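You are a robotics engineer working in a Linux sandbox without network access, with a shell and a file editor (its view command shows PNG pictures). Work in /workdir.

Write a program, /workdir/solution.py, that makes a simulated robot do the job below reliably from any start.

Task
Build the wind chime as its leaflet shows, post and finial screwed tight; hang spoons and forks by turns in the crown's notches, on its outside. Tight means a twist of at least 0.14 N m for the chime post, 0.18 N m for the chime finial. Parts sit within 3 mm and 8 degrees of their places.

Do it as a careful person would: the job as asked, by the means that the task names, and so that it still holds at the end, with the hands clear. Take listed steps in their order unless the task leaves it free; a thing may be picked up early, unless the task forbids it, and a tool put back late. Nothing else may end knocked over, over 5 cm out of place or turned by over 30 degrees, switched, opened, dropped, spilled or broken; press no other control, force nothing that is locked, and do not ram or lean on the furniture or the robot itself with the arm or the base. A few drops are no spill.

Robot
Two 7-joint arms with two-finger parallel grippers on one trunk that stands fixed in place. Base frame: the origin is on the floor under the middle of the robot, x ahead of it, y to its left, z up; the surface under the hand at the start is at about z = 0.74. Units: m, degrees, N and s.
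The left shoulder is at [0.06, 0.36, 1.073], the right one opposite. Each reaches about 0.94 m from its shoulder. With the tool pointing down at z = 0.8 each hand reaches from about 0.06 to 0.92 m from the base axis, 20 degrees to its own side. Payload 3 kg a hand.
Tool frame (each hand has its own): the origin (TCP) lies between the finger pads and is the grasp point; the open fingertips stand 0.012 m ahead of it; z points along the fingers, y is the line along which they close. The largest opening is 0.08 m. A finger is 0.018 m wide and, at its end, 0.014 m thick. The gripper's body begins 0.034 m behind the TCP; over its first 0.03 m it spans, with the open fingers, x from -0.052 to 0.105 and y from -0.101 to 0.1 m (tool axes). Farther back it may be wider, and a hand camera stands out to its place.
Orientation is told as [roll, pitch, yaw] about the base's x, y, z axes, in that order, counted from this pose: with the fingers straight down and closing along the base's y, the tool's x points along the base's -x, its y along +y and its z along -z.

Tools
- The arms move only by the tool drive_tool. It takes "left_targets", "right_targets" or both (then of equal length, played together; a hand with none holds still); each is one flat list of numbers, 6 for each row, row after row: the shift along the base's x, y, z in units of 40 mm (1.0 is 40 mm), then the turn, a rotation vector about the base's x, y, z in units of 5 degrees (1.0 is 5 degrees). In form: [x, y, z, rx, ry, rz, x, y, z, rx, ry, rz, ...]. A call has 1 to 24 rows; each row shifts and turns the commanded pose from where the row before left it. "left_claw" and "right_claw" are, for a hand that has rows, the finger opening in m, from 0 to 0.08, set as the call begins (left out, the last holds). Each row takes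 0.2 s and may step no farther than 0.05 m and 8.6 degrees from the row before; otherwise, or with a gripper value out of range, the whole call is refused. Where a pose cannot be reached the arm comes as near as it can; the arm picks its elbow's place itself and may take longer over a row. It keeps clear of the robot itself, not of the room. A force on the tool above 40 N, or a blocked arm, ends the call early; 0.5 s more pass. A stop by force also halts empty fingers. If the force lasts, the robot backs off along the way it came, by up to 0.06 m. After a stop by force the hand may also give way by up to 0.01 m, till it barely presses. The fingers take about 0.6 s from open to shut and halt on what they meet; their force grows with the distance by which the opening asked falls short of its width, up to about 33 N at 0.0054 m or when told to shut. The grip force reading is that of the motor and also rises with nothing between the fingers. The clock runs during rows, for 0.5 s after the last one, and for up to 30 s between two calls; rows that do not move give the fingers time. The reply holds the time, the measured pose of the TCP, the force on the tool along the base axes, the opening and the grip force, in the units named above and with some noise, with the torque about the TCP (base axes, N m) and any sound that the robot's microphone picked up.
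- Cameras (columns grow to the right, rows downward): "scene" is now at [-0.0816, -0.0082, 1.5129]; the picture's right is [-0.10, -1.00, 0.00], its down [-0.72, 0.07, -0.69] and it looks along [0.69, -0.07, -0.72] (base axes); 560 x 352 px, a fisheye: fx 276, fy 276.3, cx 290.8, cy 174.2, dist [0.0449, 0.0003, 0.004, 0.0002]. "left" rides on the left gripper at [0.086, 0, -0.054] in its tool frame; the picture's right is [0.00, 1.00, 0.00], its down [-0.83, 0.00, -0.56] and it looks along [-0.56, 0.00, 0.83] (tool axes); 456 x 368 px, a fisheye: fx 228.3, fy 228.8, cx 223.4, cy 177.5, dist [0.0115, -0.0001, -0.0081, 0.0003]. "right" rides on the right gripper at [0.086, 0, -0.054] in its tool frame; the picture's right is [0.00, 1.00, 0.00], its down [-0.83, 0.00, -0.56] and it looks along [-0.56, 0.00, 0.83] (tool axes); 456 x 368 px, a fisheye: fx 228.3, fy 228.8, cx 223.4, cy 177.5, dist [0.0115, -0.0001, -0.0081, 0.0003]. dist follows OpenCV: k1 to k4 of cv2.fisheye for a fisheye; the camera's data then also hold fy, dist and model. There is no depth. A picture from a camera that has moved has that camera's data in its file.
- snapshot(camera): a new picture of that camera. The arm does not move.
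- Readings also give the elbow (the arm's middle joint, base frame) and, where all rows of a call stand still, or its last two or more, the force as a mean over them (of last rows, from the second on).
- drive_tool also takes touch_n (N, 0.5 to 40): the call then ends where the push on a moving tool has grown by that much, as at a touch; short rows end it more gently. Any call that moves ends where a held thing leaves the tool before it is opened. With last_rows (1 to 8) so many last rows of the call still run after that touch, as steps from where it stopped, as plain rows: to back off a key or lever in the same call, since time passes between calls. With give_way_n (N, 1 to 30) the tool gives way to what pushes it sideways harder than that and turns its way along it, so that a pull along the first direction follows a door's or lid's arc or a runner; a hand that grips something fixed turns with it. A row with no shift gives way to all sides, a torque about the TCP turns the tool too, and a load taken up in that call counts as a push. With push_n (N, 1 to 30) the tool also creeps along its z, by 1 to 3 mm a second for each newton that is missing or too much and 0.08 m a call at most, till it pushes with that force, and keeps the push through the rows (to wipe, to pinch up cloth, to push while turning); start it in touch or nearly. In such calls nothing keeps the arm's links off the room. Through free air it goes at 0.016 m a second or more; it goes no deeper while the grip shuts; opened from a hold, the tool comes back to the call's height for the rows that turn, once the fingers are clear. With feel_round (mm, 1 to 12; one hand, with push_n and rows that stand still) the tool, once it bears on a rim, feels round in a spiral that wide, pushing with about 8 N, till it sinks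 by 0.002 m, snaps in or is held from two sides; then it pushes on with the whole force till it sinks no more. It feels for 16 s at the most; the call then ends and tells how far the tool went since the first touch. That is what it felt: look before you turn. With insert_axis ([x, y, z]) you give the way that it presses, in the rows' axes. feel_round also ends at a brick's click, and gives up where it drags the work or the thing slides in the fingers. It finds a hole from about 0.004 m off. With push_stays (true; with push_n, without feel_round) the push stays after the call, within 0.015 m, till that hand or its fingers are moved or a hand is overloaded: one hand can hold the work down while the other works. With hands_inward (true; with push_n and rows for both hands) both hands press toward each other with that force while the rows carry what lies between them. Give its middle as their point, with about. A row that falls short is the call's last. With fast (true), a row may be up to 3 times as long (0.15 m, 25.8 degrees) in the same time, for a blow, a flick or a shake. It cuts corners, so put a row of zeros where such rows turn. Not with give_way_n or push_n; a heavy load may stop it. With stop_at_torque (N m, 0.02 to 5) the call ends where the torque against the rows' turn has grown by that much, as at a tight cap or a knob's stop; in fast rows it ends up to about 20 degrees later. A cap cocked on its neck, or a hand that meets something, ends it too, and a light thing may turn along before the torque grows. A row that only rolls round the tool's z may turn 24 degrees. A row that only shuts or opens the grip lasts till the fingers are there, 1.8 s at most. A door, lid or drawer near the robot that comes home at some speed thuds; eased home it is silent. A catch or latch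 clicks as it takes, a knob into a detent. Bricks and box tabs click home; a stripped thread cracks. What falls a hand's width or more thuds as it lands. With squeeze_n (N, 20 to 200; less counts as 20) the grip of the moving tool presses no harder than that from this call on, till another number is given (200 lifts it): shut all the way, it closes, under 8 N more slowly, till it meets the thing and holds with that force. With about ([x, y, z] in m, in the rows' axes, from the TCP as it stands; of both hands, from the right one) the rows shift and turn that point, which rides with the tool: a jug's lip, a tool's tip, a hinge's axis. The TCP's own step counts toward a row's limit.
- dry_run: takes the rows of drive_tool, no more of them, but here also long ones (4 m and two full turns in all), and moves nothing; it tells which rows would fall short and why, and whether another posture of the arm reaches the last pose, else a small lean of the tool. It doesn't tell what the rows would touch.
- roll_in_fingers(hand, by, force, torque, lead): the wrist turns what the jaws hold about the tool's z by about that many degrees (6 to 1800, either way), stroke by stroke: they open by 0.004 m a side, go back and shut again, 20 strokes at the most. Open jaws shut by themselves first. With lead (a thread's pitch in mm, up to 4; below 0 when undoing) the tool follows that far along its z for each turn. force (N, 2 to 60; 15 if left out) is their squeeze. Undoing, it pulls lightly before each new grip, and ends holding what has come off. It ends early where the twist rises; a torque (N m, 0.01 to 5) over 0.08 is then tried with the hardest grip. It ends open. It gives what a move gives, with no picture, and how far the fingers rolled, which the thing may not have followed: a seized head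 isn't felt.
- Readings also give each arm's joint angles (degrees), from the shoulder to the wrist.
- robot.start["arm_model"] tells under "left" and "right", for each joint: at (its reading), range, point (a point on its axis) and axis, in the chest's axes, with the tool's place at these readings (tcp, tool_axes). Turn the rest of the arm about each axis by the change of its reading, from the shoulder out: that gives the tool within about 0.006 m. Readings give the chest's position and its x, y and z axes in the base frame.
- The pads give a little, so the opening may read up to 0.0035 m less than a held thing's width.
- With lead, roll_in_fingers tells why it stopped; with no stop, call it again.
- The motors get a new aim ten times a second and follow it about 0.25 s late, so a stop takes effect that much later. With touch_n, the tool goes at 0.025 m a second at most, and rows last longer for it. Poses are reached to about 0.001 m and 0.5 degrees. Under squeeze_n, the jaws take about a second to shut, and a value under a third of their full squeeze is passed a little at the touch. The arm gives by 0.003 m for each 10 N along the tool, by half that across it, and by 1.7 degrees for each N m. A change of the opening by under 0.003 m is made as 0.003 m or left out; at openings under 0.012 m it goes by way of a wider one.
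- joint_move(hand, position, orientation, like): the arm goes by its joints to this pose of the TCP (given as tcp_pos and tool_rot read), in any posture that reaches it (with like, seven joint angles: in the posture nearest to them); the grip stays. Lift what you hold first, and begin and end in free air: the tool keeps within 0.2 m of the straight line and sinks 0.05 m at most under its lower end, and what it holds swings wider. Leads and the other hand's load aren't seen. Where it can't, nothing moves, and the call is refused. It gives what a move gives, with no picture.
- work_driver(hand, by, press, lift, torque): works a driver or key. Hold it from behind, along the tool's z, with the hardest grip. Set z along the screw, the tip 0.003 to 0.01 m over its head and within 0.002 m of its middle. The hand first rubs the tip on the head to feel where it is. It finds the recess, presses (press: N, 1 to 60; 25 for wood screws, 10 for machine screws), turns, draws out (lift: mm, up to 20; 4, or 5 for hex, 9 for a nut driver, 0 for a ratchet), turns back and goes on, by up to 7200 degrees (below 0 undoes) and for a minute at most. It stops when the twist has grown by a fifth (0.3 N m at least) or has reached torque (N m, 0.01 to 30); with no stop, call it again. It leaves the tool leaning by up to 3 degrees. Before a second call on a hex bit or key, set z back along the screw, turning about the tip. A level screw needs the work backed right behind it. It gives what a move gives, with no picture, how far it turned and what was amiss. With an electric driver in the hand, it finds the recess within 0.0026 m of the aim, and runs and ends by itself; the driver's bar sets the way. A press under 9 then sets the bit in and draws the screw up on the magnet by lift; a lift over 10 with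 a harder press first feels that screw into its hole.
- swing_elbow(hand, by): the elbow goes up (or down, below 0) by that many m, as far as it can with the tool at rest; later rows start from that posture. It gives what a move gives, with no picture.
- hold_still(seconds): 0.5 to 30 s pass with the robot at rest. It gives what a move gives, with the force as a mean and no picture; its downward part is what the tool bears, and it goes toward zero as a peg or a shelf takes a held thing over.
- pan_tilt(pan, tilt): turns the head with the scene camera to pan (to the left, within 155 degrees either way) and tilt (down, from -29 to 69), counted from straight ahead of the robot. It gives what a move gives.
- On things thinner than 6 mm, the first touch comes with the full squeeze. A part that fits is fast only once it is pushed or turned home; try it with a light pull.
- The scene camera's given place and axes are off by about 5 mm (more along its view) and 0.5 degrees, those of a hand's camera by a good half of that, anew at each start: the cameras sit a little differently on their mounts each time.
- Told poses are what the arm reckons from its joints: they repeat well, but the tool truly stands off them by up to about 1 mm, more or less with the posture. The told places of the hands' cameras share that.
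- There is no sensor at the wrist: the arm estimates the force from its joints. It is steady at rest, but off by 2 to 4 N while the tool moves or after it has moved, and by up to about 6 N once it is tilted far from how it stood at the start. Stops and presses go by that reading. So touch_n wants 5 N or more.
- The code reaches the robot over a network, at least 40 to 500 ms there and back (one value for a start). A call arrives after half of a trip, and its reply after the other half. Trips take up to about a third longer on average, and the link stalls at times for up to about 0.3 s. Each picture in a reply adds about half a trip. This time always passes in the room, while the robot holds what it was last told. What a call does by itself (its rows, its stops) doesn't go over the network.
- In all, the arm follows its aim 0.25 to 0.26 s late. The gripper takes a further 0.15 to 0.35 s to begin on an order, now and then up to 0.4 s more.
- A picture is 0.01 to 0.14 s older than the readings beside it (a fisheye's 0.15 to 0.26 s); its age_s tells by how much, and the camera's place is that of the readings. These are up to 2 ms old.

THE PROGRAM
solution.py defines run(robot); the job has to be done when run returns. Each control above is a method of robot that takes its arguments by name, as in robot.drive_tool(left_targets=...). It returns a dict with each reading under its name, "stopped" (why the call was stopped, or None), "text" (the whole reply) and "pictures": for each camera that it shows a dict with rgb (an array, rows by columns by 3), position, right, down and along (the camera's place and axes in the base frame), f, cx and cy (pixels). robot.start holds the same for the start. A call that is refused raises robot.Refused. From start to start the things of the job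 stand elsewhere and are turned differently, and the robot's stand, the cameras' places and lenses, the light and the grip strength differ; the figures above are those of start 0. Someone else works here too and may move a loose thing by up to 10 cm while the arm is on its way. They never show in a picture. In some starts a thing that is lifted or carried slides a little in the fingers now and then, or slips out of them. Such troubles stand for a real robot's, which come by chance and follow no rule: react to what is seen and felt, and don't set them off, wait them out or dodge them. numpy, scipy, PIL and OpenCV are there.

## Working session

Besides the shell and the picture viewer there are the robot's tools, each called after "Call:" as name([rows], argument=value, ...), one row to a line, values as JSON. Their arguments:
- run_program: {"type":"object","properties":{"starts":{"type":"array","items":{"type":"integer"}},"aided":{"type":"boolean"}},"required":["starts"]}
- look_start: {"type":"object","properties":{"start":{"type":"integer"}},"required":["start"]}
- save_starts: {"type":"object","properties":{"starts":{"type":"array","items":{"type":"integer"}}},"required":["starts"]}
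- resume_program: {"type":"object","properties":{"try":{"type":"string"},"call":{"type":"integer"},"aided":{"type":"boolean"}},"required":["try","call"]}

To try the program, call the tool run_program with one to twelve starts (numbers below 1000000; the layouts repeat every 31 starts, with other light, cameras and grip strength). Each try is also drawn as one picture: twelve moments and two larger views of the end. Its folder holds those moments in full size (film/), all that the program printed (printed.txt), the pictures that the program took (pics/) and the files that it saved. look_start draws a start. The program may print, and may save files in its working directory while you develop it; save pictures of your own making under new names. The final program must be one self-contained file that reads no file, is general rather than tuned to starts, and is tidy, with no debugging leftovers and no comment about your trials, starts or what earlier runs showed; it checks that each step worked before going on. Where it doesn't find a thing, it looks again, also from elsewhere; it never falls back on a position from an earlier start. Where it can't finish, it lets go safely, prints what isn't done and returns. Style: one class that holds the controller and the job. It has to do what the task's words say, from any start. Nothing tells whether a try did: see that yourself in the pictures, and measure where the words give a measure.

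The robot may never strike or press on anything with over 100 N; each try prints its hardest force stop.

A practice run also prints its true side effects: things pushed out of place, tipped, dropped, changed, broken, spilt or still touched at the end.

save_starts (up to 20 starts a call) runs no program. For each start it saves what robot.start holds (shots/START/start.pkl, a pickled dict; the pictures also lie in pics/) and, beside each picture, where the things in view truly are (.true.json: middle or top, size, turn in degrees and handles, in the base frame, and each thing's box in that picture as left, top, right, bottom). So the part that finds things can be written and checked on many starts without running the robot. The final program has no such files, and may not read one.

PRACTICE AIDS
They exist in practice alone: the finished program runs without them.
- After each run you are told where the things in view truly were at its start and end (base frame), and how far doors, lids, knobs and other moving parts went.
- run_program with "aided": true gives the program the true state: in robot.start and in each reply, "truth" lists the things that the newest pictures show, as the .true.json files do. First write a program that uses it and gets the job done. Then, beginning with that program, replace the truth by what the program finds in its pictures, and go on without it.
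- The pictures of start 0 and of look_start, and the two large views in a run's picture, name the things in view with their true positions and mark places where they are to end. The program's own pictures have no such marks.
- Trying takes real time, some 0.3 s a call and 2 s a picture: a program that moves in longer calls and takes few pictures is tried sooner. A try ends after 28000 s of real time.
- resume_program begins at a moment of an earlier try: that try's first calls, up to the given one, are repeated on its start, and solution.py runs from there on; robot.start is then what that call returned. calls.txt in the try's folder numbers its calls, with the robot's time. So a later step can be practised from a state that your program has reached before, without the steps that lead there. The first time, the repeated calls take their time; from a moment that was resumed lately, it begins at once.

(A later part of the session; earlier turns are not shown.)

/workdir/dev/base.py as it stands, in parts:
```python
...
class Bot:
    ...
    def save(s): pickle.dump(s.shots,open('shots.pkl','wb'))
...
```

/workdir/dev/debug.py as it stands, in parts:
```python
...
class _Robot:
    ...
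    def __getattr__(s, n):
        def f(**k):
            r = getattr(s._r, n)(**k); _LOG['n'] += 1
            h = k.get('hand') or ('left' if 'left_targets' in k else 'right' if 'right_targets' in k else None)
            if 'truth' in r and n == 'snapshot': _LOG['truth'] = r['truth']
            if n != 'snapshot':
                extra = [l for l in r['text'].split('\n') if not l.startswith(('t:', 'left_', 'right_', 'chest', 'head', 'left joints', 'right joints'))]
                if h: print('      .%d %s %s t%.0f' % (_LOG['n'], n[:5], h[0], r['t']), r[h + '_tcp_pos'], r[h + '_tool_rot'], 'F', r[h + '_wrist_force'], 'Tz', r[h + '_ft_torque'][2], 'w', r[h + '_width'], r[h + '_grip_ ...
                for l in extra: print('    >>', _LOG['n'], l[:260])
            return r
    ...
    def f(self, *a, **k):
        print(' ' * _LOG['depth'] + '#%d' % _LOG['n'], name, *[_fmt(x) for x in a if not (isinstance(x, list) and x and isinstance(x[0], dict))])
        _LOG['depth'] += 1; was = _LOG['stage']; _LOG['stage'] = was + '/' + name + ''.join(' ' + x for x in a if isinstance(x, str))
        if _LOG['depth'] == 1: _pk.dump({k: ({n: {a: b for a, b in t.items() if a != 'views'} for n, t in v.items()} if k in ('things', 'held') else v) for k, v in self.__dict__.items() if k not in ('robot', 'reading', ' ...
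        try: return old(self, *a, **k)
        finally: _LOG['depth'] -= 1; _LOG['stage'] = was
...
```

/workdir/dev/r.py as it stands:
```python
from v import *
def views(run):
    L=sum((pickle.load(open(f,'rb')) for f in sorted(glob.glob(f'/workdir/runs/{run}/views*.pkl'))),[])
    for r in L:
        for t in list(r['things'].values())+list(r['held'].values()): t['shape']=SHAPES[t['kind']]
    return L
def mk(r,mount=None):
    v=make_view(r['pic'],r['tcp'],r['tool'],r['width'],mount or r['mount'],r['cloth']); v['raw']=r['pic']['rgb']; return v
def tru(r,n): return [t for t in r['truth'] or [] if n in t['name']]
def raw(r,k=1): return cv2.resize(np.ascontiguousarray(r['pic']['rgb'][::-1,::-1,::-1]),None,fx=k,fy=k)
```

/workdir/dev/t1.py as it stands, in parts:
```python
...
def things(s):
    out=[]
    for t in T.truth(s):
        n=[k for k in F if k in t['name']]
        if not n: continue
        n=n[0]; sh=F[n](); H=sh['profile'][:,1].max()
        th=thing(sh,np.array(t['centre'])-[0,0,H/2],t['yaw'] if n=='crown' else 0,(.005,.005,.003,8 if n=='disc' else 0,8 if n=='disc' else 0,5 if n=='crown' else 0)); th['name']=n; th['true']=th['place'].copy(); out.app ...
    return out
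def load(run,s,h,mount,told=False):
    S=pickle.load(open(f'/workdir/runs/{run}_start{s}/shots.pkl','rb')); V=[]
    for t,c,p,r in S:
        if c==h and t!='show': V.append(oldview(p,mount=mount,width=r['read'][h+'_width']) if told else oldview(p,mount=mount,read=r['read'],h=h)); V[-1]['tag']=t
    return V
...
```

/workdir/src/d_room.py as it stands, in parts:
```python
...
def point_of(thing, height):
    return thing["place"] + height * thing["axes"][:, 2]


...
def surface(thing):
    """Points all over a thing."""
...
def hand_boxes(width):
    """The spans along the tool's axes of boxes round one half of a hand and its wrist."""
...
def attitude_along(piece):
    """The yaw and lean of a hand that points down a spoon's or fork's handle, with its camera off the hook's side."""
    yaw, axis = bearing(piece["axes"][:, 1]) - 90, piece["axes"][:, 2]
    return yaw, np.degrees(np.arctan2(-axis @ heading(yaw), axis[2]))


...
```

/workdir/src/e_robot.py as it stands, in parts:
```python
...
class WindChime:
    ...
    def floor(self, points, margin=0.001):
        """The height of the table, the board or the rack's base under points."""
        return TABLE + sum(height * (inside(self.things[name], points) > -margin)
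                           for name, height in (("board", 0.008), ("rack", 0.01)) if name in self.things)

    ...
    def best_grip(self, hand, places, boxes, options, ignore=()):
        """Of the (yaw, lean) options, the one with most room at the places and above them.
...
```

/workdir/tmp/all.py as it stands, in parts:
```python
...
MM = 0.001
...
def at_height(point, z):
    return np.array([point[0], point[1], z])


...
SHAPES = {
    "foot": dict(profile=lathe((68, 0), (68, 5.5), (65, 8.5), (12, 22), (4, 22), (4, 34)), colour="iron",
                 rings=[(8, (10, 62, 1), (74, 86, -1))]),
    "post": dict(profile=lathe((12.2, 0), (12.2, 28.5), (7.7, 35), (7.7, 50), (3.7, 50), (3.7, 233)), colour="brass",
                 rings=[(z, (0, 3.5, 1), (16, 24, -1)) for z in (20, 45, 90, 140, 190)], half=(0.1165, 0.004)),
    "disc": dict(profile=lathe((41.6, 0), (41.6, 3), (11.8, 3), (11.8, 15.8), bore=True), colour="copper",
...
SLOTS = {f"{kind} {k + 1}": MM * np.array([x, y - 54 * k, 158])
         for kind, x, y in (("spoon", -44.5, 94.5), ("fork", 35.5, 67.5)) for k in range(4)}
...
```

```bash
cd /workdir; cat > dev/dr.sh <<'EOF'
#!/bin/bash
for s in "$@"; do echo "== $s"; grep "INJECT\|  fallen\|Trouble\|Not done\|  passed\| put_down right\|  hung" /workdir/runs/$s/log.txt | sed 's/np.float64//g; s/\([0-9]\.[0-9][0-9][0-9]\)[0-9]*/\1/g; s/Trouble: the//; s/ slipped out of the fingers/ SLIP/' | awk '/hung/{if($NF>0.42)print "HUNG";next} /SLIP/{next} {print}' | sed 's/(\(-\?[0-9]*\)\.[0-9]*)/\1/g' | awk '/INJECT/{printf "\n%s",$0; n=0; next} {if(n++<'${N:-6}')printf " |%s",$0}' | sed 's/  */ /g; s/INJECT //' ; echo; done
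EOF
chmod +x dev/dr.sh; N=5 dev/dr.sh 042_start6{7,8,9} 042_start7{0,1,2} | cut -c1-330
```

```text
== 042_start67

spoon 1 [0.505 0.029 0.968] | fallen [ 0.722 -0.212 0.819] 0.29 (-5, 10) | fallen [ 0.41 -0.115 0.743] 0.3 (-0, 84) | fallen [ 0.484 -0.048 0.757] 0.29 (-93, -84) | fallen [ 0.704 -0.196 0.819] 0.27 (-3, -8) | fallen [ 0.775 -0.337 0.749] 0.36 (87, 86)
spoon 2 [ 0.662 -0.082 0.971] | fallen [ 0.676 -0.098 0.753 ] 0.46 (-48, -88) | fallen [ 0.820 -0.241 0.743] 0.42 (82, 83) | fallen [ 0.719 -0.302 0.816] 0.48 (-185, -15) | fallen [ 0.784 -0.169 0.754] 0.36 (-94, 90) | fallen [ 0.720 -0.243 0.821 ] 0.32 (-184, -10)
spoon 3 [ 0.685 -0.190 0.947] | fallen [ 0.618 -0.185 0.739 ] 0.85 (-5, 89) | spoon 3 is out of reach |Not done: spoon 3 |HUNG
fork 1 [ 0.688 -0.056 0.972] | fallen [ 0.750 -0.036 0.747] 0.9 (14, -89) | fork 1 is out of reach |Not done: fork 1
fork 2 [ 0.644 -0.087 0.971] | fallen [ 0.749 -0.036 0.748] 0.89 (14, -87) | fork 2 is out of reach |Not done: fork 2
fork 3 [ 0.771 -0.115 0.948] | fallen [ 0.749 -0.036 0.749] 0.93 (14, -88) | fork 3 is out of reach |Not done: fork 3
fork 4 [ 0.752 -0.336 0.946] | fallen [ 0.729 -0.335 0.807] 0.59 (-6, 21) | fallen [ 0.728 -0.335 0.809] 0.59 (-4, 21) | fallen [ 0.728 -0.335 0.808] 0.63 (-4, 21) | fallen [ 0.729 -0.335 0.807] 0.62 (-3, 21) | fork 4 could not be grasped
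== 042_start68

spoon 1 [ 0.622 -0.260 0.971] | fallen [ 0.707 -0.449 0.756] 0.36 (-68, -89) | fallen [ 0.792 -0.479 0.813] 0.26 (-154, -26) | fallen [ 0.683 -0.381 0.817] 0.34 (29, -20) | fallen [ 0.728 -0.476 0.816 ] 0.31 (24, -21) | fallen [ 0.657 -0.348 0.815] 0.29 (27, -27)
spoon 2 [ 0.551 -0.172 0.971] | fallen [ 0.697 -0.380 0.816 ] 0.35 (24, -9) | fallen [ 0.455 -0.332 0.756] 0.28 (-265, -84) | fallen [ 0.672 -0.378 0.743] 0.34 (-241, 87) | fallen [ 0.713 -0.443 0.817] 0.34 (25, -21) | fallen [ 0.688 -0.390 0.817] 0.33 (30, -20)
spoon 3 [ 0.662 -0.343 0.948] | fallen [ 0.599 -0.373 0.741] 0.92 (25, 89) | passed [0.4 3.5 1.5] [ 1.1 -0.6 -0.8] 0.37 | passed [-0.4 -3.1 -1.9] [ 0.6 0.5 -1.3] 0.46 |HUNG | spoon 3 is not down in its notch
spoon 4 [ 0.689 -0.400 0.947] | fallen [ 0.625 -0.432 0.741 ] 0.91 (25, 89) | passed [0.3 1.2 0.4] [ 0.3 -1.2 -0.4] 0.34 | passed [ 0.8 -2.8 -1.7] [ 0.5 -1.7 0.7] 0.46 |HUNG |HUNG
fork 2 [ 0.723 -0.286 0.949] | fallen [ 0.700 -0.299 0.809] 0.61 (24, 21) | fork 2 is out of reach |Not done: fork 2
fork 3 [ 0.699 -0.235 0.949] | fallen [ 0.614 -0.253 0.750] 0.87 (-177, -88) | passed [-1.5 -6.7 -6.1] [-0.1 -2.7 0.2] 0.47 | passed [2.7 3.3 1.6] [-0.6 2.9 0.5] 0.53 |HUNG
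fork 4 [ 0.695 -0.225 0.948] | fallen [ 0.611 -0.226 0.749] 0.87 (-115, -88) | fork 4 is out of reach |Not done: fork 4
== 042_start69
 |HUNG |HUNG
spoon 3 [ 0.640 -0.221 0.947] | fallen [ 0.570 -0.231 0.741] 0.85 (8, 89) | passed [0.8 3.6 0.1] [-0. 0.6 0.1] 0.42 | passed [-1.5 -3.3 0.1] [-2.1 -0.3 -1.2] 0.58 |HUNG |HUNG
fork 2 [ 0.652 -0.12 0.972] | fallen [ 0.688 -0.196 0.746] 0.75 (-241, 78) | fork 2 is out of reach |Not done: fork 2
fork 3 [ 0.737 -0.365 0.921] | fallen [ 0.710 -0.368 0.809] 0.6 (8, 21) | passed [-0.6 0.4 0.7] [-0.1 -4.7 3.3] 0.61 | left hand misses the fork 3 | passed [-1. 1.6 -0. ] [-0.3 -5.9 4.3] 0.64 | left hand misses the fork 3
== 042_start70

spoon 1 [ 0.729 -0.154 0.964] | fallen [ 0.666 -0.088 0.754] 0.86 (-197, -87) | right hand met something | right hand met something | right hand met something | right hand met something
spoon 2 [ 0.627 -0.106 0.972] | fallen [ 0.649 -0.185 0.740] 0.91 (69, 83) | spoon 2 is out of reach |Not done: spoon 2 |HUNG
spoon 4 [ 0.694 -0.256 0.946] | fallen [ 0.666 -0.088 0.747] 0.84 (-18, 80) | spoon 4 is out of reach |Not done: spoon 4
fork 1 [ 0.703 -0.089 0.971] | fallen [ 0.742 -0.133 0.74 ] 0.79 (-238, 84) | fork 1 is out of reach |Not done: fork 1
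fork 2 [ 0.750 -0.131 0.972] | fallen [ 0.689 -0.189 0.751] 0.76 (-126, -88) | right hand met something | right hand met something | right hand met something | right hand met something
fork 3 [ 0.768 -0.282 0.947] | fallen [ 0.742 -0.276 0.809] 0.57 (-18, 21) | fallen [ 0.742 -0.275 0.810] 0.54 (-18, 21) | fallen [ 0.742 -0.275 0.809] 0.53 (-18, 21) | fallen [ 0.742 -0.276 0.810] 0.54 (-17, 21) | fork 3 could not be grasped
== 042_start71
 |HUNG |HUNG
spoon 3 [ 0.643 -0.287 0.947] | fallen [ 0.578 -0.256 0.741] 0.83 (-24, 90) | passed [ 0.3 -4.2 -2.1] [ 0.4 -2. -0.6] 0.41 | right hand met something | fallen [ 0.686 -0.269 0.816] 0.3 (-203, -9) | fallen [ 0.744 -0.271 0.819] 0.36 (-22, -15)
spoon 4 [ 0.605 -0.379 0.921] | fallen [ 0.529 -0.364 0.739] 0.69 (-9, 86) | fallen [ 0.529 -0.364 0.739 ] 0.74 (-9, 87) | fallen [ 0.530 -0.365 0.74 ] 0.77 (-10, 93) | fallen [ 0.529 -0.365 0.740] 0.79 (-9, 93) | spoon 4 could not be grasped
fork 1 [ 0.526 -0.035 0.972] | fallen [ 0.758 -0.250 0.814] 0.3 (-206, 9) | fallen [ 0.680 -0.321 0.814] 0.28 (-204, -20) | fallen [ 0.724 -0.236 0.816] 0.27 (-199, -27) | fork 1 is not to be found |Not done: fork 1
fork 2 [ 0.747 -0.240 0.947] | fallen [ 0.712 -0.307 0.815] 0.22 (-21, -27) | fallen [ 0.656 -0.402 0.813] 0.28 (-202, -27) | fallen [ 0.720 -0.227 0.766 ] 0.36 (-198, -80) | fallen [ 0.693 -0.201 0.742] 0.33 (-212, 85) | fallen [ 0.657 -0.404 0.808] 0.28 (-21, 26)
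fork 3 [ 0.687 -0.385 0.935] | fallen [ 0.661 -0.375 0.809] 0.49 (-19, 20) | fallen [ 0.700 -0.205 0.741] 0.31 (-39, 91) | fallen [ 0.724 -0.237 0.815] 0.3 (-205, -27) | fallen [ 0.662 -0.375 0.810] 0.55 (-22, 21) | fallen [ 0.661 -0.374 0.809] 0.51 (-21, 20)
fork 4 [ 0.701 -0.118 0.972] | fallen [ 0.751 -0.171 0.75 ] 0.86 (-26, -86) | fork 4 is out of reach |Not done: fork 4
== 042_start72

spoon 1 [ 0.754 -0.273 0.964] | fallen [ 0.69 -0.233 0.739] 0.84 (-28, 83) | spoon 1 is out of reach |Not done: spoon 1
spoon 2 [ 0.644 -0.233 0.972] | fallen [ 0.642 -0.312 0.740] 0.99 (89, 84) | spoon 2 is out of reach |Not done: spoon 2 |HUNG
spoon 4 [ 0.705 -0.369 0.946] | fallen [ 0.69 -0.233 0.740] 0.83 (-28, 83) | spoon 4 is out of reach |Not done: spoon 4
fork 1 [ 0.729 -0.211 0.972] | fallen [ 0.767 -0.282 0.741] 0.83 (-227, 85) | fork 1 is out of reach |Not done: fork 1
fork 2 [ 0.771 -0.255 0.971] | fallen [ 0.767 -0.282 0.740] 0.81 (-227, 86) | fork 2 is out of reach |Not done: fork 2
fork 3 [ 0.776 -0.404 0.947] | fallen [ 0.752 -0.393 0.808] 0.59 (-26, 22) | fallen [ 0.752 -0.392 0.807] 0.55 (-29, 21) | fallen [ 0.752 -0.393 0.808] 0.75 (-25, 22) | fallen [ 0.753 -0.394 0.809] 0.7 (-25, 21) | fork 3 could not be grasped
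```

```bash
cd /workdir/dev; cat > t83.py <<'EOF'
from r import *
import re
D=[]
for s in range(67,73):
    run='042_start%d'%s; st={int(re.findall(r'state_(\d+)',f)[0]):f for f in glob.glob('/workdir/runs/%s/state_*.pkl'%run)}
    seen=[]
    for n in sorted(st):
        S=pickle.load(open(st[n],'rb'))
        for name,t in S['things'].items():
            if name in SLOTS and t.get('merit',0)>.5 and name not in [x[0] for x in seen] and all(np.linalg.norm(t['place']-x[1])>.01 for x in seen):
                seen.append((name,t['place'])); S2=dict(S,things={k:v for k,v in S['things'].items() if k==name or 'fallen' not in v}); D.append((run,n,name,S2))
pickle.dump(D,open('/workdir/tmp/drops3.pkl','wb'))
ims=[]
for i,(run,n,name,S) in enumerate(D):
    im=np.full((230,230,3),255,np.uint8); f=S['things']['foot']['place']
    for k,t in S['things'].items():
        t['shape']=SHAPES[t['kind']]
        for p in surface(t)[::2]:
            cv2.circle(im,(int(50-(p[1]-f[1])*400),int(130-(p[0]-f[0])*400)),1 if k==name else 0,(0,0,255) if k==name else (int(min(255,max(0,p[2]-.74)*1500)),120,0),-1)
    p=S['things'][name]['place']; cv2.circle(im,(int(50-(p[1]-f[1])*400),int(130-(p[0]-f[0])*400)),4,(0,0,0),1)
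    cv2.putText(im,'%d %s %s'%(i,run[-2:],name),(3,220),0,.45,(0,0,0),1); ims.append(im)
save(ims,6); print(len(D))
EOF
python t83.py
```

```text
24
```

View /workdir/tmp/a.png

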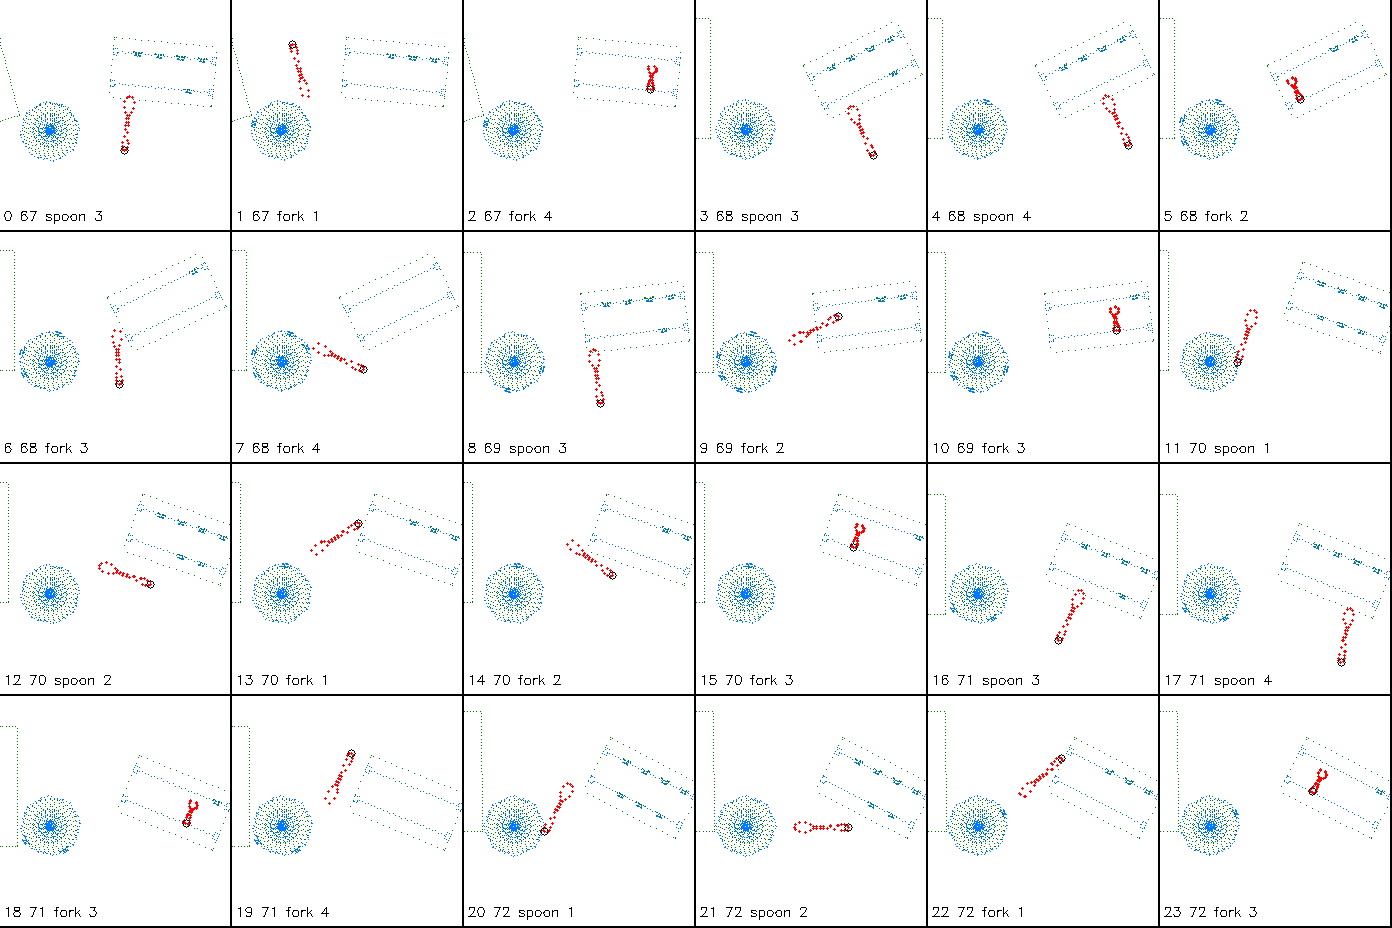

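```bash
cd /workdir/dev; cat > t84.py <<'EOF'
from r import *
import time
D=pickle.load(open('/workdir/tmp/drops3.pkl','rb'))
def ctl(S):
    c=WindChime.__new__(WindChime); c.__dict__.update(S)
    for t in c.things.values(): t['shape']=SHAPES[t['kind']]
    return c
if __name__=='__main__':
 for i,(run,n,name,S) in enumerate(D):
    if i%2!=int(sys.argv[1]): continue
    c=ctl(S); p=c.things[name]; yaw,lean=attitude_along(p); o='%2d %s t%4d '%(i,name,lean)
    for s,w in ((12,14),(26,13),(50,7),(75,5),(114,27 if 'spoon' in name else 21)):
        base=point_of(p,-s*MM)+p['axes'][:,0]*np.interp(-s,[-84,-58],[.008,0]); r='-'
        for off in (0,15,30,45,60):
            wid=(w+18*np.sin(np.radians(off)))/np.cos(np.radians(off))*MM+.012
            opts=[(yaw+180*k+d,l) for k in range(-1,4) for d in {off,-off} for l in range(-40,25,8)]
            pl=at_height(base,max(base[2],c.floor(base)+.0055))
            g=c.best_grip('right',[pl],hand_boxes(min(wid,.08)),opts,[name])
            if g: r='%d/l%d'%(off,g[0][1]); break
        o+=' s%d:%-8s'%(s,r)
    print(o,flush=True)
EOF
(python t84.py 0 > ../tmp/o0.txt 2>&1 & python t84.py 1 > ../tmp/o1.txt 2>&1; wait); cat ../tmp/o0.txt ../tmp/o1.txt | sort -n
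```

```text
 0 spoon 3 t  89  s12:0/l0     s26:0/l0     s50:0/l0     s75:0/l0     s114:0/l8    
 1 fork 1 t -89  s12:-        s26:-        s50:-        s75:30/l8    s114:-       
 2 fork 4 t  21  s12:45/l0    s26:0/l-8    s50:-        s75:-        s114:-       
 3 spoon 3 t  89  s12:0/l0     s26:0/l0     s50:0/l0     s75:0/l0     s114:0/l8    
 4 spoon 4 t  89  s12:0/l0     s26:0/l0     s50:0/l0     s75:0/l0     s114:0/l8    
 5 fork 2 t  21  s12:45/l0    s26:60/l8    s50:-        s75:-        s114:-       
 6 fork 3 t -88  s12:0/l24    s26:0/l-40   s50:0/l-40   s75:15/l24   s114:-       
 7 fork 4 t -88  s12:15/l16   s26:15/l24   s50:30/l-32  s75:-        s114:-       
 8 spoon 3 t  89  s12:0/l0     s26:0/l0     s50:0/l0     s75:0/l0     s114:0/l16   
 9 fork 2 t  78  s12:-        s26:-        s50:-        s75:-        s114:-       
10 fork 3 t  21  s12:45/l0    s26:60/l0    s50:-        s75:-        s114:-       
11 spoon 1 t -87  s12:-        s26:-        s50:-        s75:0/l24    s114:0/l0    
12 spoon 2 t  83  s12:45/l-40  s26:45/l-40  s50:30/l-40  s75:30/l-40  s114:15/l0   
13 fork 1 t  84  s12:-        s26:-        s50:-        s75:0/l-8    s114:0/l8    
14 fork 2 t -88  s12:30/l-40  s26:45/l16   s50:60/l8    s75:-        s114:0/l-24  
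15 fork 3 t  21  s12:45/l0    s26:0/l-8    s50:-        s75:-        s114:-       
16 spoon 3 t  90  s12:0/l0     s26:0/l0     s50:0/l0     s75:0/l0     s114:0/l8    
17 spoon 4 t  86  s12:0/l0     s26:0/l0     s50:0/l0     s75:0/l0     s114:0/l-40  
18 fork 3 t  21  s12:45/l0    s26:0/l-8    s50:-        s75:-        s114:-       
19 fork 4 t -86  s12:-        s26:-        s50:-        s75:-        s114:-       
20 spoon 1 t  83  s12:-        s26:-        s50:60/l24   s75:-        s114:-       
21 spoon 2 t  84  s12:30/l8    s26:30/l8    s50:15/l8    s75:0/l-8    s114:0/l0    
22 fork 1 t  85  s12:-        s26:-        s50:-        s75:-        s114:-       
23 fork 3 t  22  s12:45/l8    s26:-        s50:-        s75:-        s114:-       
```

```bash
cd /workdir; f(){ sed 's/np.float64//g; s/ Tz [-0-9.]*//; s/drive //' | grep -v " view " | cut -c1-150; }; grep -B7 -m1 "Trouble: the right hand met" runs/042_start70/log.txt | f; echo; grep -B6 -m1 "Trouble: the right hand met" runs/042_start71/log.txt | f; echo; sed -n '/pick_up fork 4/,$p' runs/042_start67/log.txt | f | head -22
```

```text
    >> 684 the right forearm leant on something, up to 34 N
    >> 684 hardest press of base, trunk or arm so far: 34 N
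      .685 r t1471 [0.7197, -0.1125, 0.7676] [-0.6, 1.1, 162.1] F [-0.5, 2.7, -0.9] w 0.043 0.0 q -11 61 40 85 -47 50 -117
    >> 685 the right forearm leant on something, up to 43 N
    >> 685 hardest press of base, trunk or arm so far: 43 N
    >> 685 stops so far: 1
    >> 685 stopped in row 9 (right hand): the arm was blocked (forearm on something outside); the commanded pose is now the measured one
Trouble: the right hand met something

      .911 l t1709 [0.5355, 0.0098, 1.1168] [-0.3, -16.7, -79.5] F [0.8, 0.4, -0.3] w 0.0432 0.0 q 22 0 11 116 15 54 -54
      .912 l t1710 [0.5355, 0.0098, 1.1168] [-0.3, -16.7, -79.5] F [0.8, 0.5, -0.4] w 0.0432 0.0 q 22 0 11 116 15 54 -54
      .913 l t1711 [0.5344, 0.0097, 1.1159] [-0.3, -16.7, -79.5] F [0.0, 0.3, 0.0] w 0.0432 0.0 q 22 0 11 116 15 54 -54
      .914 l t1713 [0.5345, 0.009, 1.1159] [0.0, -16.8, -79.6] F [-0.4, 0.1, -0.6] w 0.0265 33.8 q 22 0 12 116 15 54 -54
      .915 r t1714 [0.5512, -0.0799, 1.1004] [-0.1, -16.9, 99.9] F [1.3, -0.2, 1.6] w 0.0447 0.0 q 55 -1 -29 117 18 60 -83
    >> 915 stopped in row 1 (left hand): the held thing left the tool; the commanded pose is now the measured one
Trouble: the right hand met something

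 #1081 pick_up fork 4
  #1081 grasp right fork 4 .
   #1081 close_in right fork 4 .
    #1081 study fork 4
      .1082 r t2177 [0.7414, -0.3491, 0.9401] [-0.3, 0.1, -47.8] F [0.3, 0.9, 0.1] w 0.0799 0.0 q 29 36 -34 94 23 58 36
      .1083 r t2179 [0.7066, -0.3327, 0.9401] [0.3, 8.0, -6.0] F [0.1, -1.1, 1.8] w 0.0799 0.2 q 24 32 -26 95 16 65 -2
  close fork 4 [ 0.7077 -0.334   0.8706] [-0.391  0.066  0.918] 0.46
      .1085 r t2181 [0.7217, -0.3357, 0.8862] [-0.1, 8.3, -6.1] F [0.5, -0.1, 2.7] w 0.0302 0.1 q 23 39 -26 92 19 62 -3
  close fork 4 [ 0.7092 -0.3327  0.8678] [-0.395  0.059  0.917] 0.33
      .1087 r t2183 [0.7217, -0.3359, 0.9259] [-0.1, 8.3, -6.1] F [-0.5, -0.2, 1.3] w 0.0302 0.1 q 23 36 -26 91 18 66 -2
   #1087 search right fork 4
    #1087 find_fallen fork 4
     #1087 look_round right [0.7343, -0.3384, 0.97]
      .1088 r t2184 [0.7215, -0.3354, 0.9704] [-0.1, 7.9, -6.1] F [0.3, -0.5, 2.3] w 0.0799 0.0 q 24 33 -27 90 16 70 -1
      .1089 r t2189 [0.7218, -0.324, 0.9708] [0.3, 0.0, 131.5] F [-0.6, -0.5, 3.1] w 0.0799 0.1 q 8 26 -5 98 2 56 -130
      .1091 r t2193 [0.7491, -0.3246, 0.9709] [0.1, 0.1, 42.0] F [-2.3, -0.6, -0.4] w 0.0799 0.0 q 19 32 -19 90 12 60 -46
      .1093 r t2196 [0.7481, -0.3535, 0.9708] [-0.4, 0.2, -48.2] F [1.2, -0.3, 1.0] w 0.0799 0.0 q 28 35 -34 90 21 62 37
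     #1094 fallen_pieces fork 4 [0.7343, -0.3384, 0.74] 0.2
  guess [ 0.7281 -0.3346  0.8096] 0.83 ((-5.164338864832047), (22.877727841395828))
     #1094 look_round right [0.7281, -0.3346, 0.8996]
      .1095 r t2211 [0.7167, -0.3224, 0.9705] [0.0, -0.3, 118.4] F [-2.0, -1.4, 1.3] w 0.0799 0.0 q 10 25 -8 100 4 56 -118
      .1096 r t2212 [0.714, -0.3192, 0.9703] [0.1, -0.1, 132.4] F [0.3, -1.4, -0.3] w 0.0799 0.0 q 9 24 -6 100 3 56 -131
```

```bash
cd /workdir; f(){ sed 's/np.float64//g; s/ Tz [-0-9.]*//; s/drive //' | grep -v " view " | cut -c1-150; }; grep -B22 -m1 "Trouble: the right hand met" runs/042_start70/log.txt | f | head -16; grep "wall" runs/042_start70/log.txt; grep -h "leant" runs/0[34]*/log.txt | awk '{print $4,$5}' | sort | uniq -c; grep -l "leant" runs/0[34]*/log.txt | tr '\n' ' '; echo; grep -B9 -m1 "Trouble: the left hand misses" runs/042_start69/log.txt | f; cd dev; cat > t85.py <<'EOF'
from r import *
ims=[]
for run,k in (('042_start71',0),('042_start69',2),('042_start68',4)):
    L=[r for r in views(run) if 'hand_over' in r['stage']]
    for r in L[2*k:2*k+2]:
        g='right' if r['hand']=='left' else 'left'
        ims.append(raw(r))
save(ims,3)
EOF
python t85.py
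```

```text
      .677 r t1460 [0.716, -0.1043, 0.7928] [0.3, -0.1, 162.8] F [-1.5, 0.1, -0.8] w 0.043 0.0 q -11 59 42 85 -46 54 -118
  close spoon 1 [ 0.6069 -0.0699  0.7558] [-0.955  0.298 -0.011] 0.67
      .679 r t1463 [0.7181, -0.1034, 0.7609] [-0.3, 0.5, 162.7] F [-2.2, 1.0, -0.7] w 0.043 0.0 q -10 62 40 84 -47 51 -118
    >> 679 the right forearm leant on something, up to 16 N
  close spoon 1 [ 0.6078 -0.0703  0.7564] [-0.955  0.295  0.   ] 0.63
      .681 r t1465 [0.7176, -0.1046, 0.759] [0.0, 0.5, 162.4] F [-1.9, 0.4, -1.6] w 0.043 0.0 q -10 63 40 83 -47 51 -117
    >> 681 the right forearm leant on something, up to 23 N
      .682 r t1466 [0.7174, -0.1045, 0.7587] [0.0, 0.5, 162.4] F [-1.8, 0.4, -1.6] w 0.043 0.1 q -10 63 40 84 -47 51 -117
    >> 682 the right forearm leant on something, up to 23 N
      .683 r t1467 [0.7175, -0.1046, 0.7583] [-0.1, 0.6, 162.3] F [-0.9, 0.6, -1.2] w 0.043 0.1 q -10 63 39 83 -47 51 -117
    >> 683 the right forearm leant on something, up to 31 N
    >> 683 hardest press of base, trunk or arm so far: 31 N
      .684 r t1468 [0.7178, -0.1044, 0.7579] [-0.1, 0.7, 162.3] F [-0.8, 0.4, -1.4] w 0.043 0.1 q -9 63 39 83 -47 51 -117
    >> 684 the right forearm leant on something, up to 34 N
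    >> 684 hardest press of base, trunk or arm so far: 34 N
      .685 r t1471 [0.7197, -0.1125, 0.7676] [-0.6, 1.1, 162.1] F [-0.5, 2.7, -0.9] w 0.043 0.0 q -11 61 40 85 -47 50 -117
wall -0.5949999999999998
      3 left forearm
     50 right forearm
runs/030_start18/log.txt runs/037_start57/log.txt runs/037_start58/log.txt runs/037_start59/log.txt runs/037_start61/log.txt runs/037_start62/log.txt runs/037_start63/log.txt runs/037_start64/log.txt runs/037_start66/log.txt runs/042_start70/log.txt 
  passed [-0.6  0.4  0.7] [-0.1 -4.7  3.3] 0.61
      .1189 l t2378 [0.5383, -0.0138, 1.0429] [-0.2, -21.7, -80.0] F [-1.0, 0.2, 0.3] w 0.0371 0.0 q 27 5 9 121 22 40 -60
      .1190 l t2379 [0.5383, -0.0137, 1.043] [-0.1, -21.7, -80.0] F [-0.9, 0.3, 0.4] w 0.0371 0.0 q 27 5 9 121 22 40 -60
      .1191 l t2380 [0.5372, -0.0137, 1.0432] [-0.1, -21.7, -80.0] F [0.0, -0.2, 0.0] w 0.0371 0.0 q 27 5 9 121 22 40 -60
      .1192 l t2383 [0.5372, -0.0138, 1.0427] [-0.2, -21.6, -80.0] F [-0.1, -0.8, -0.1] w 0.0032 21.3 q 27 5 9 121 22 40 -60
      .1193 l t2385 [0.5373, -0.0134, 1.0433] [-0.2, -21.6, -80.0] F [0.1, -0.7, -0.2] w 0.0445 0.0 q 27 5 9 121 22 40 -60
      .1194 l t2387 [0.5321, 0.0153, 1.1182] [-0.2, -21.6, -80.0] F [-0.6, -1.8, -2.1] w 0.0445 0.1 q 25 -3 7 119 21 51 -59
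      .1195 l t2388 [0.5187, 0.0943, 1.1176] [-0.2, -21.6, -80.0] F [-1.1, 0.0, -2.5] w 0.0445 0.1 q 22 -11 3 128 23 53 -67
Trouble: the left hand misses the fork 3Traceback (most recent call last):
  File "/workdir/dev/t85.py", line 4, in <module>
    L=[r for r in views(run) if 'hand_over' in r['stage']]
                  ~~~~~^^^^^
  File "/workdir/dev/r.py", line 5, in views
    for t in list(r['things'].values())+list(r['held'].values()): t['shape']=SHAPES[t['kind']]
                                                                             ~~~~~~^^^^^^^^^^^
KeyError: "spoon's end"
```

View /workdir/tmp/a.png

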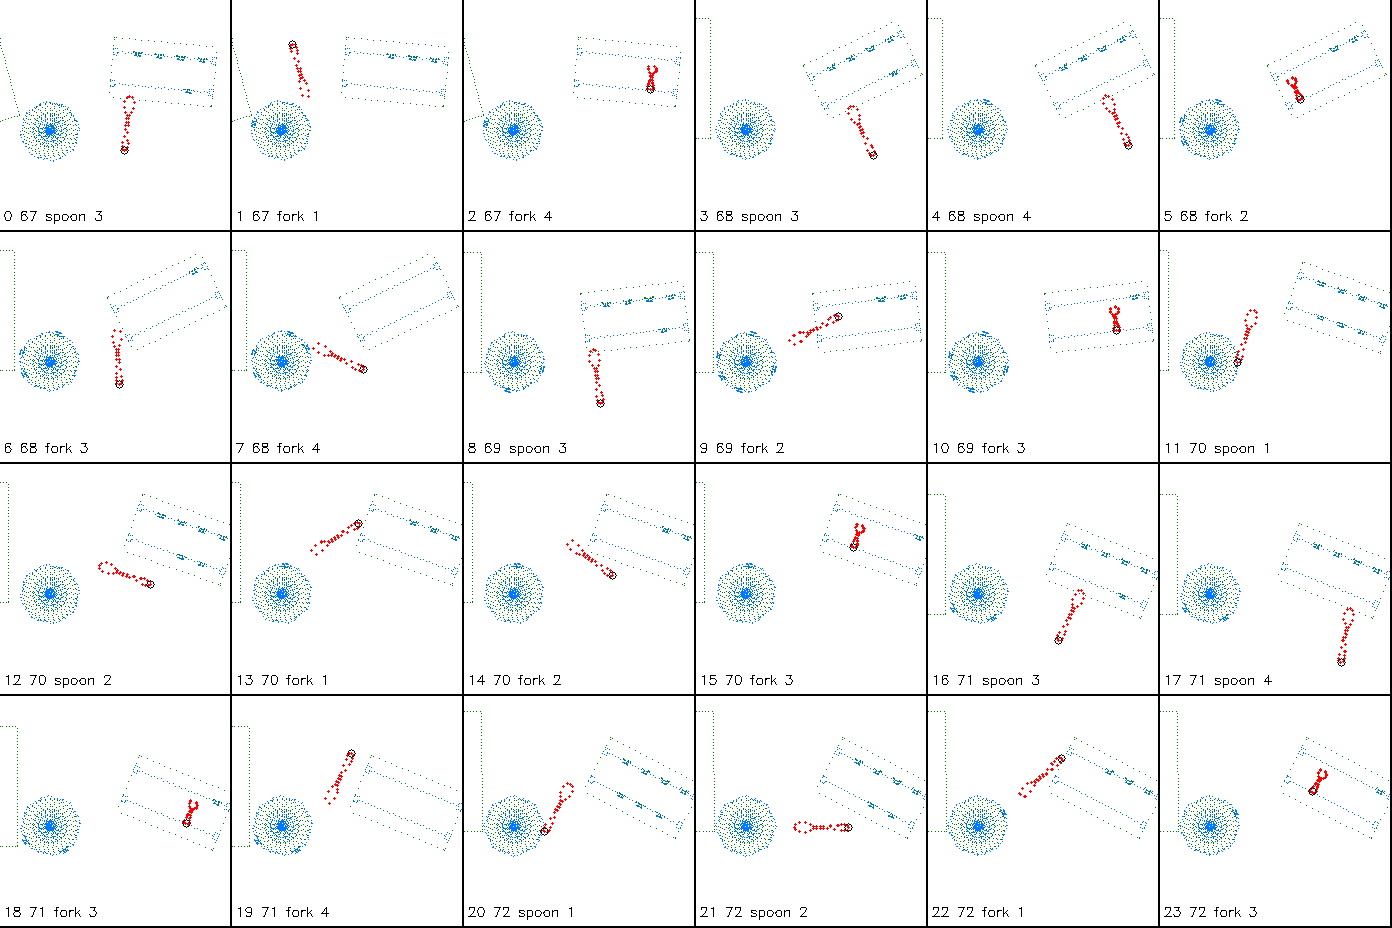

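```bash
cd /workdir && ls && wc -l src/*.py && cat dev/build.sh
```

```text
dev
pics
runs
shots
solution.py
src
src_027
src_030
src_031
src_036
start0
tmp
    53 src/a_head.py
   339 src/b_see.py
   100 src/c_shapes.py
   240 src/d_room.py
   462 src/e_robot.py
   809 src/f_job.py
  2003 total
#!/bin/bash
cd /workdir
if [ "$1" = final ]; then cat src/*.py | grep -v '# DEV$' > solution.py
else cat src/*.py dev/debug.py $2 > solution.py; fi
python -c "import ast;ast.parse(open('/workdir/solution.py').read())" && wc -l solution.py
```

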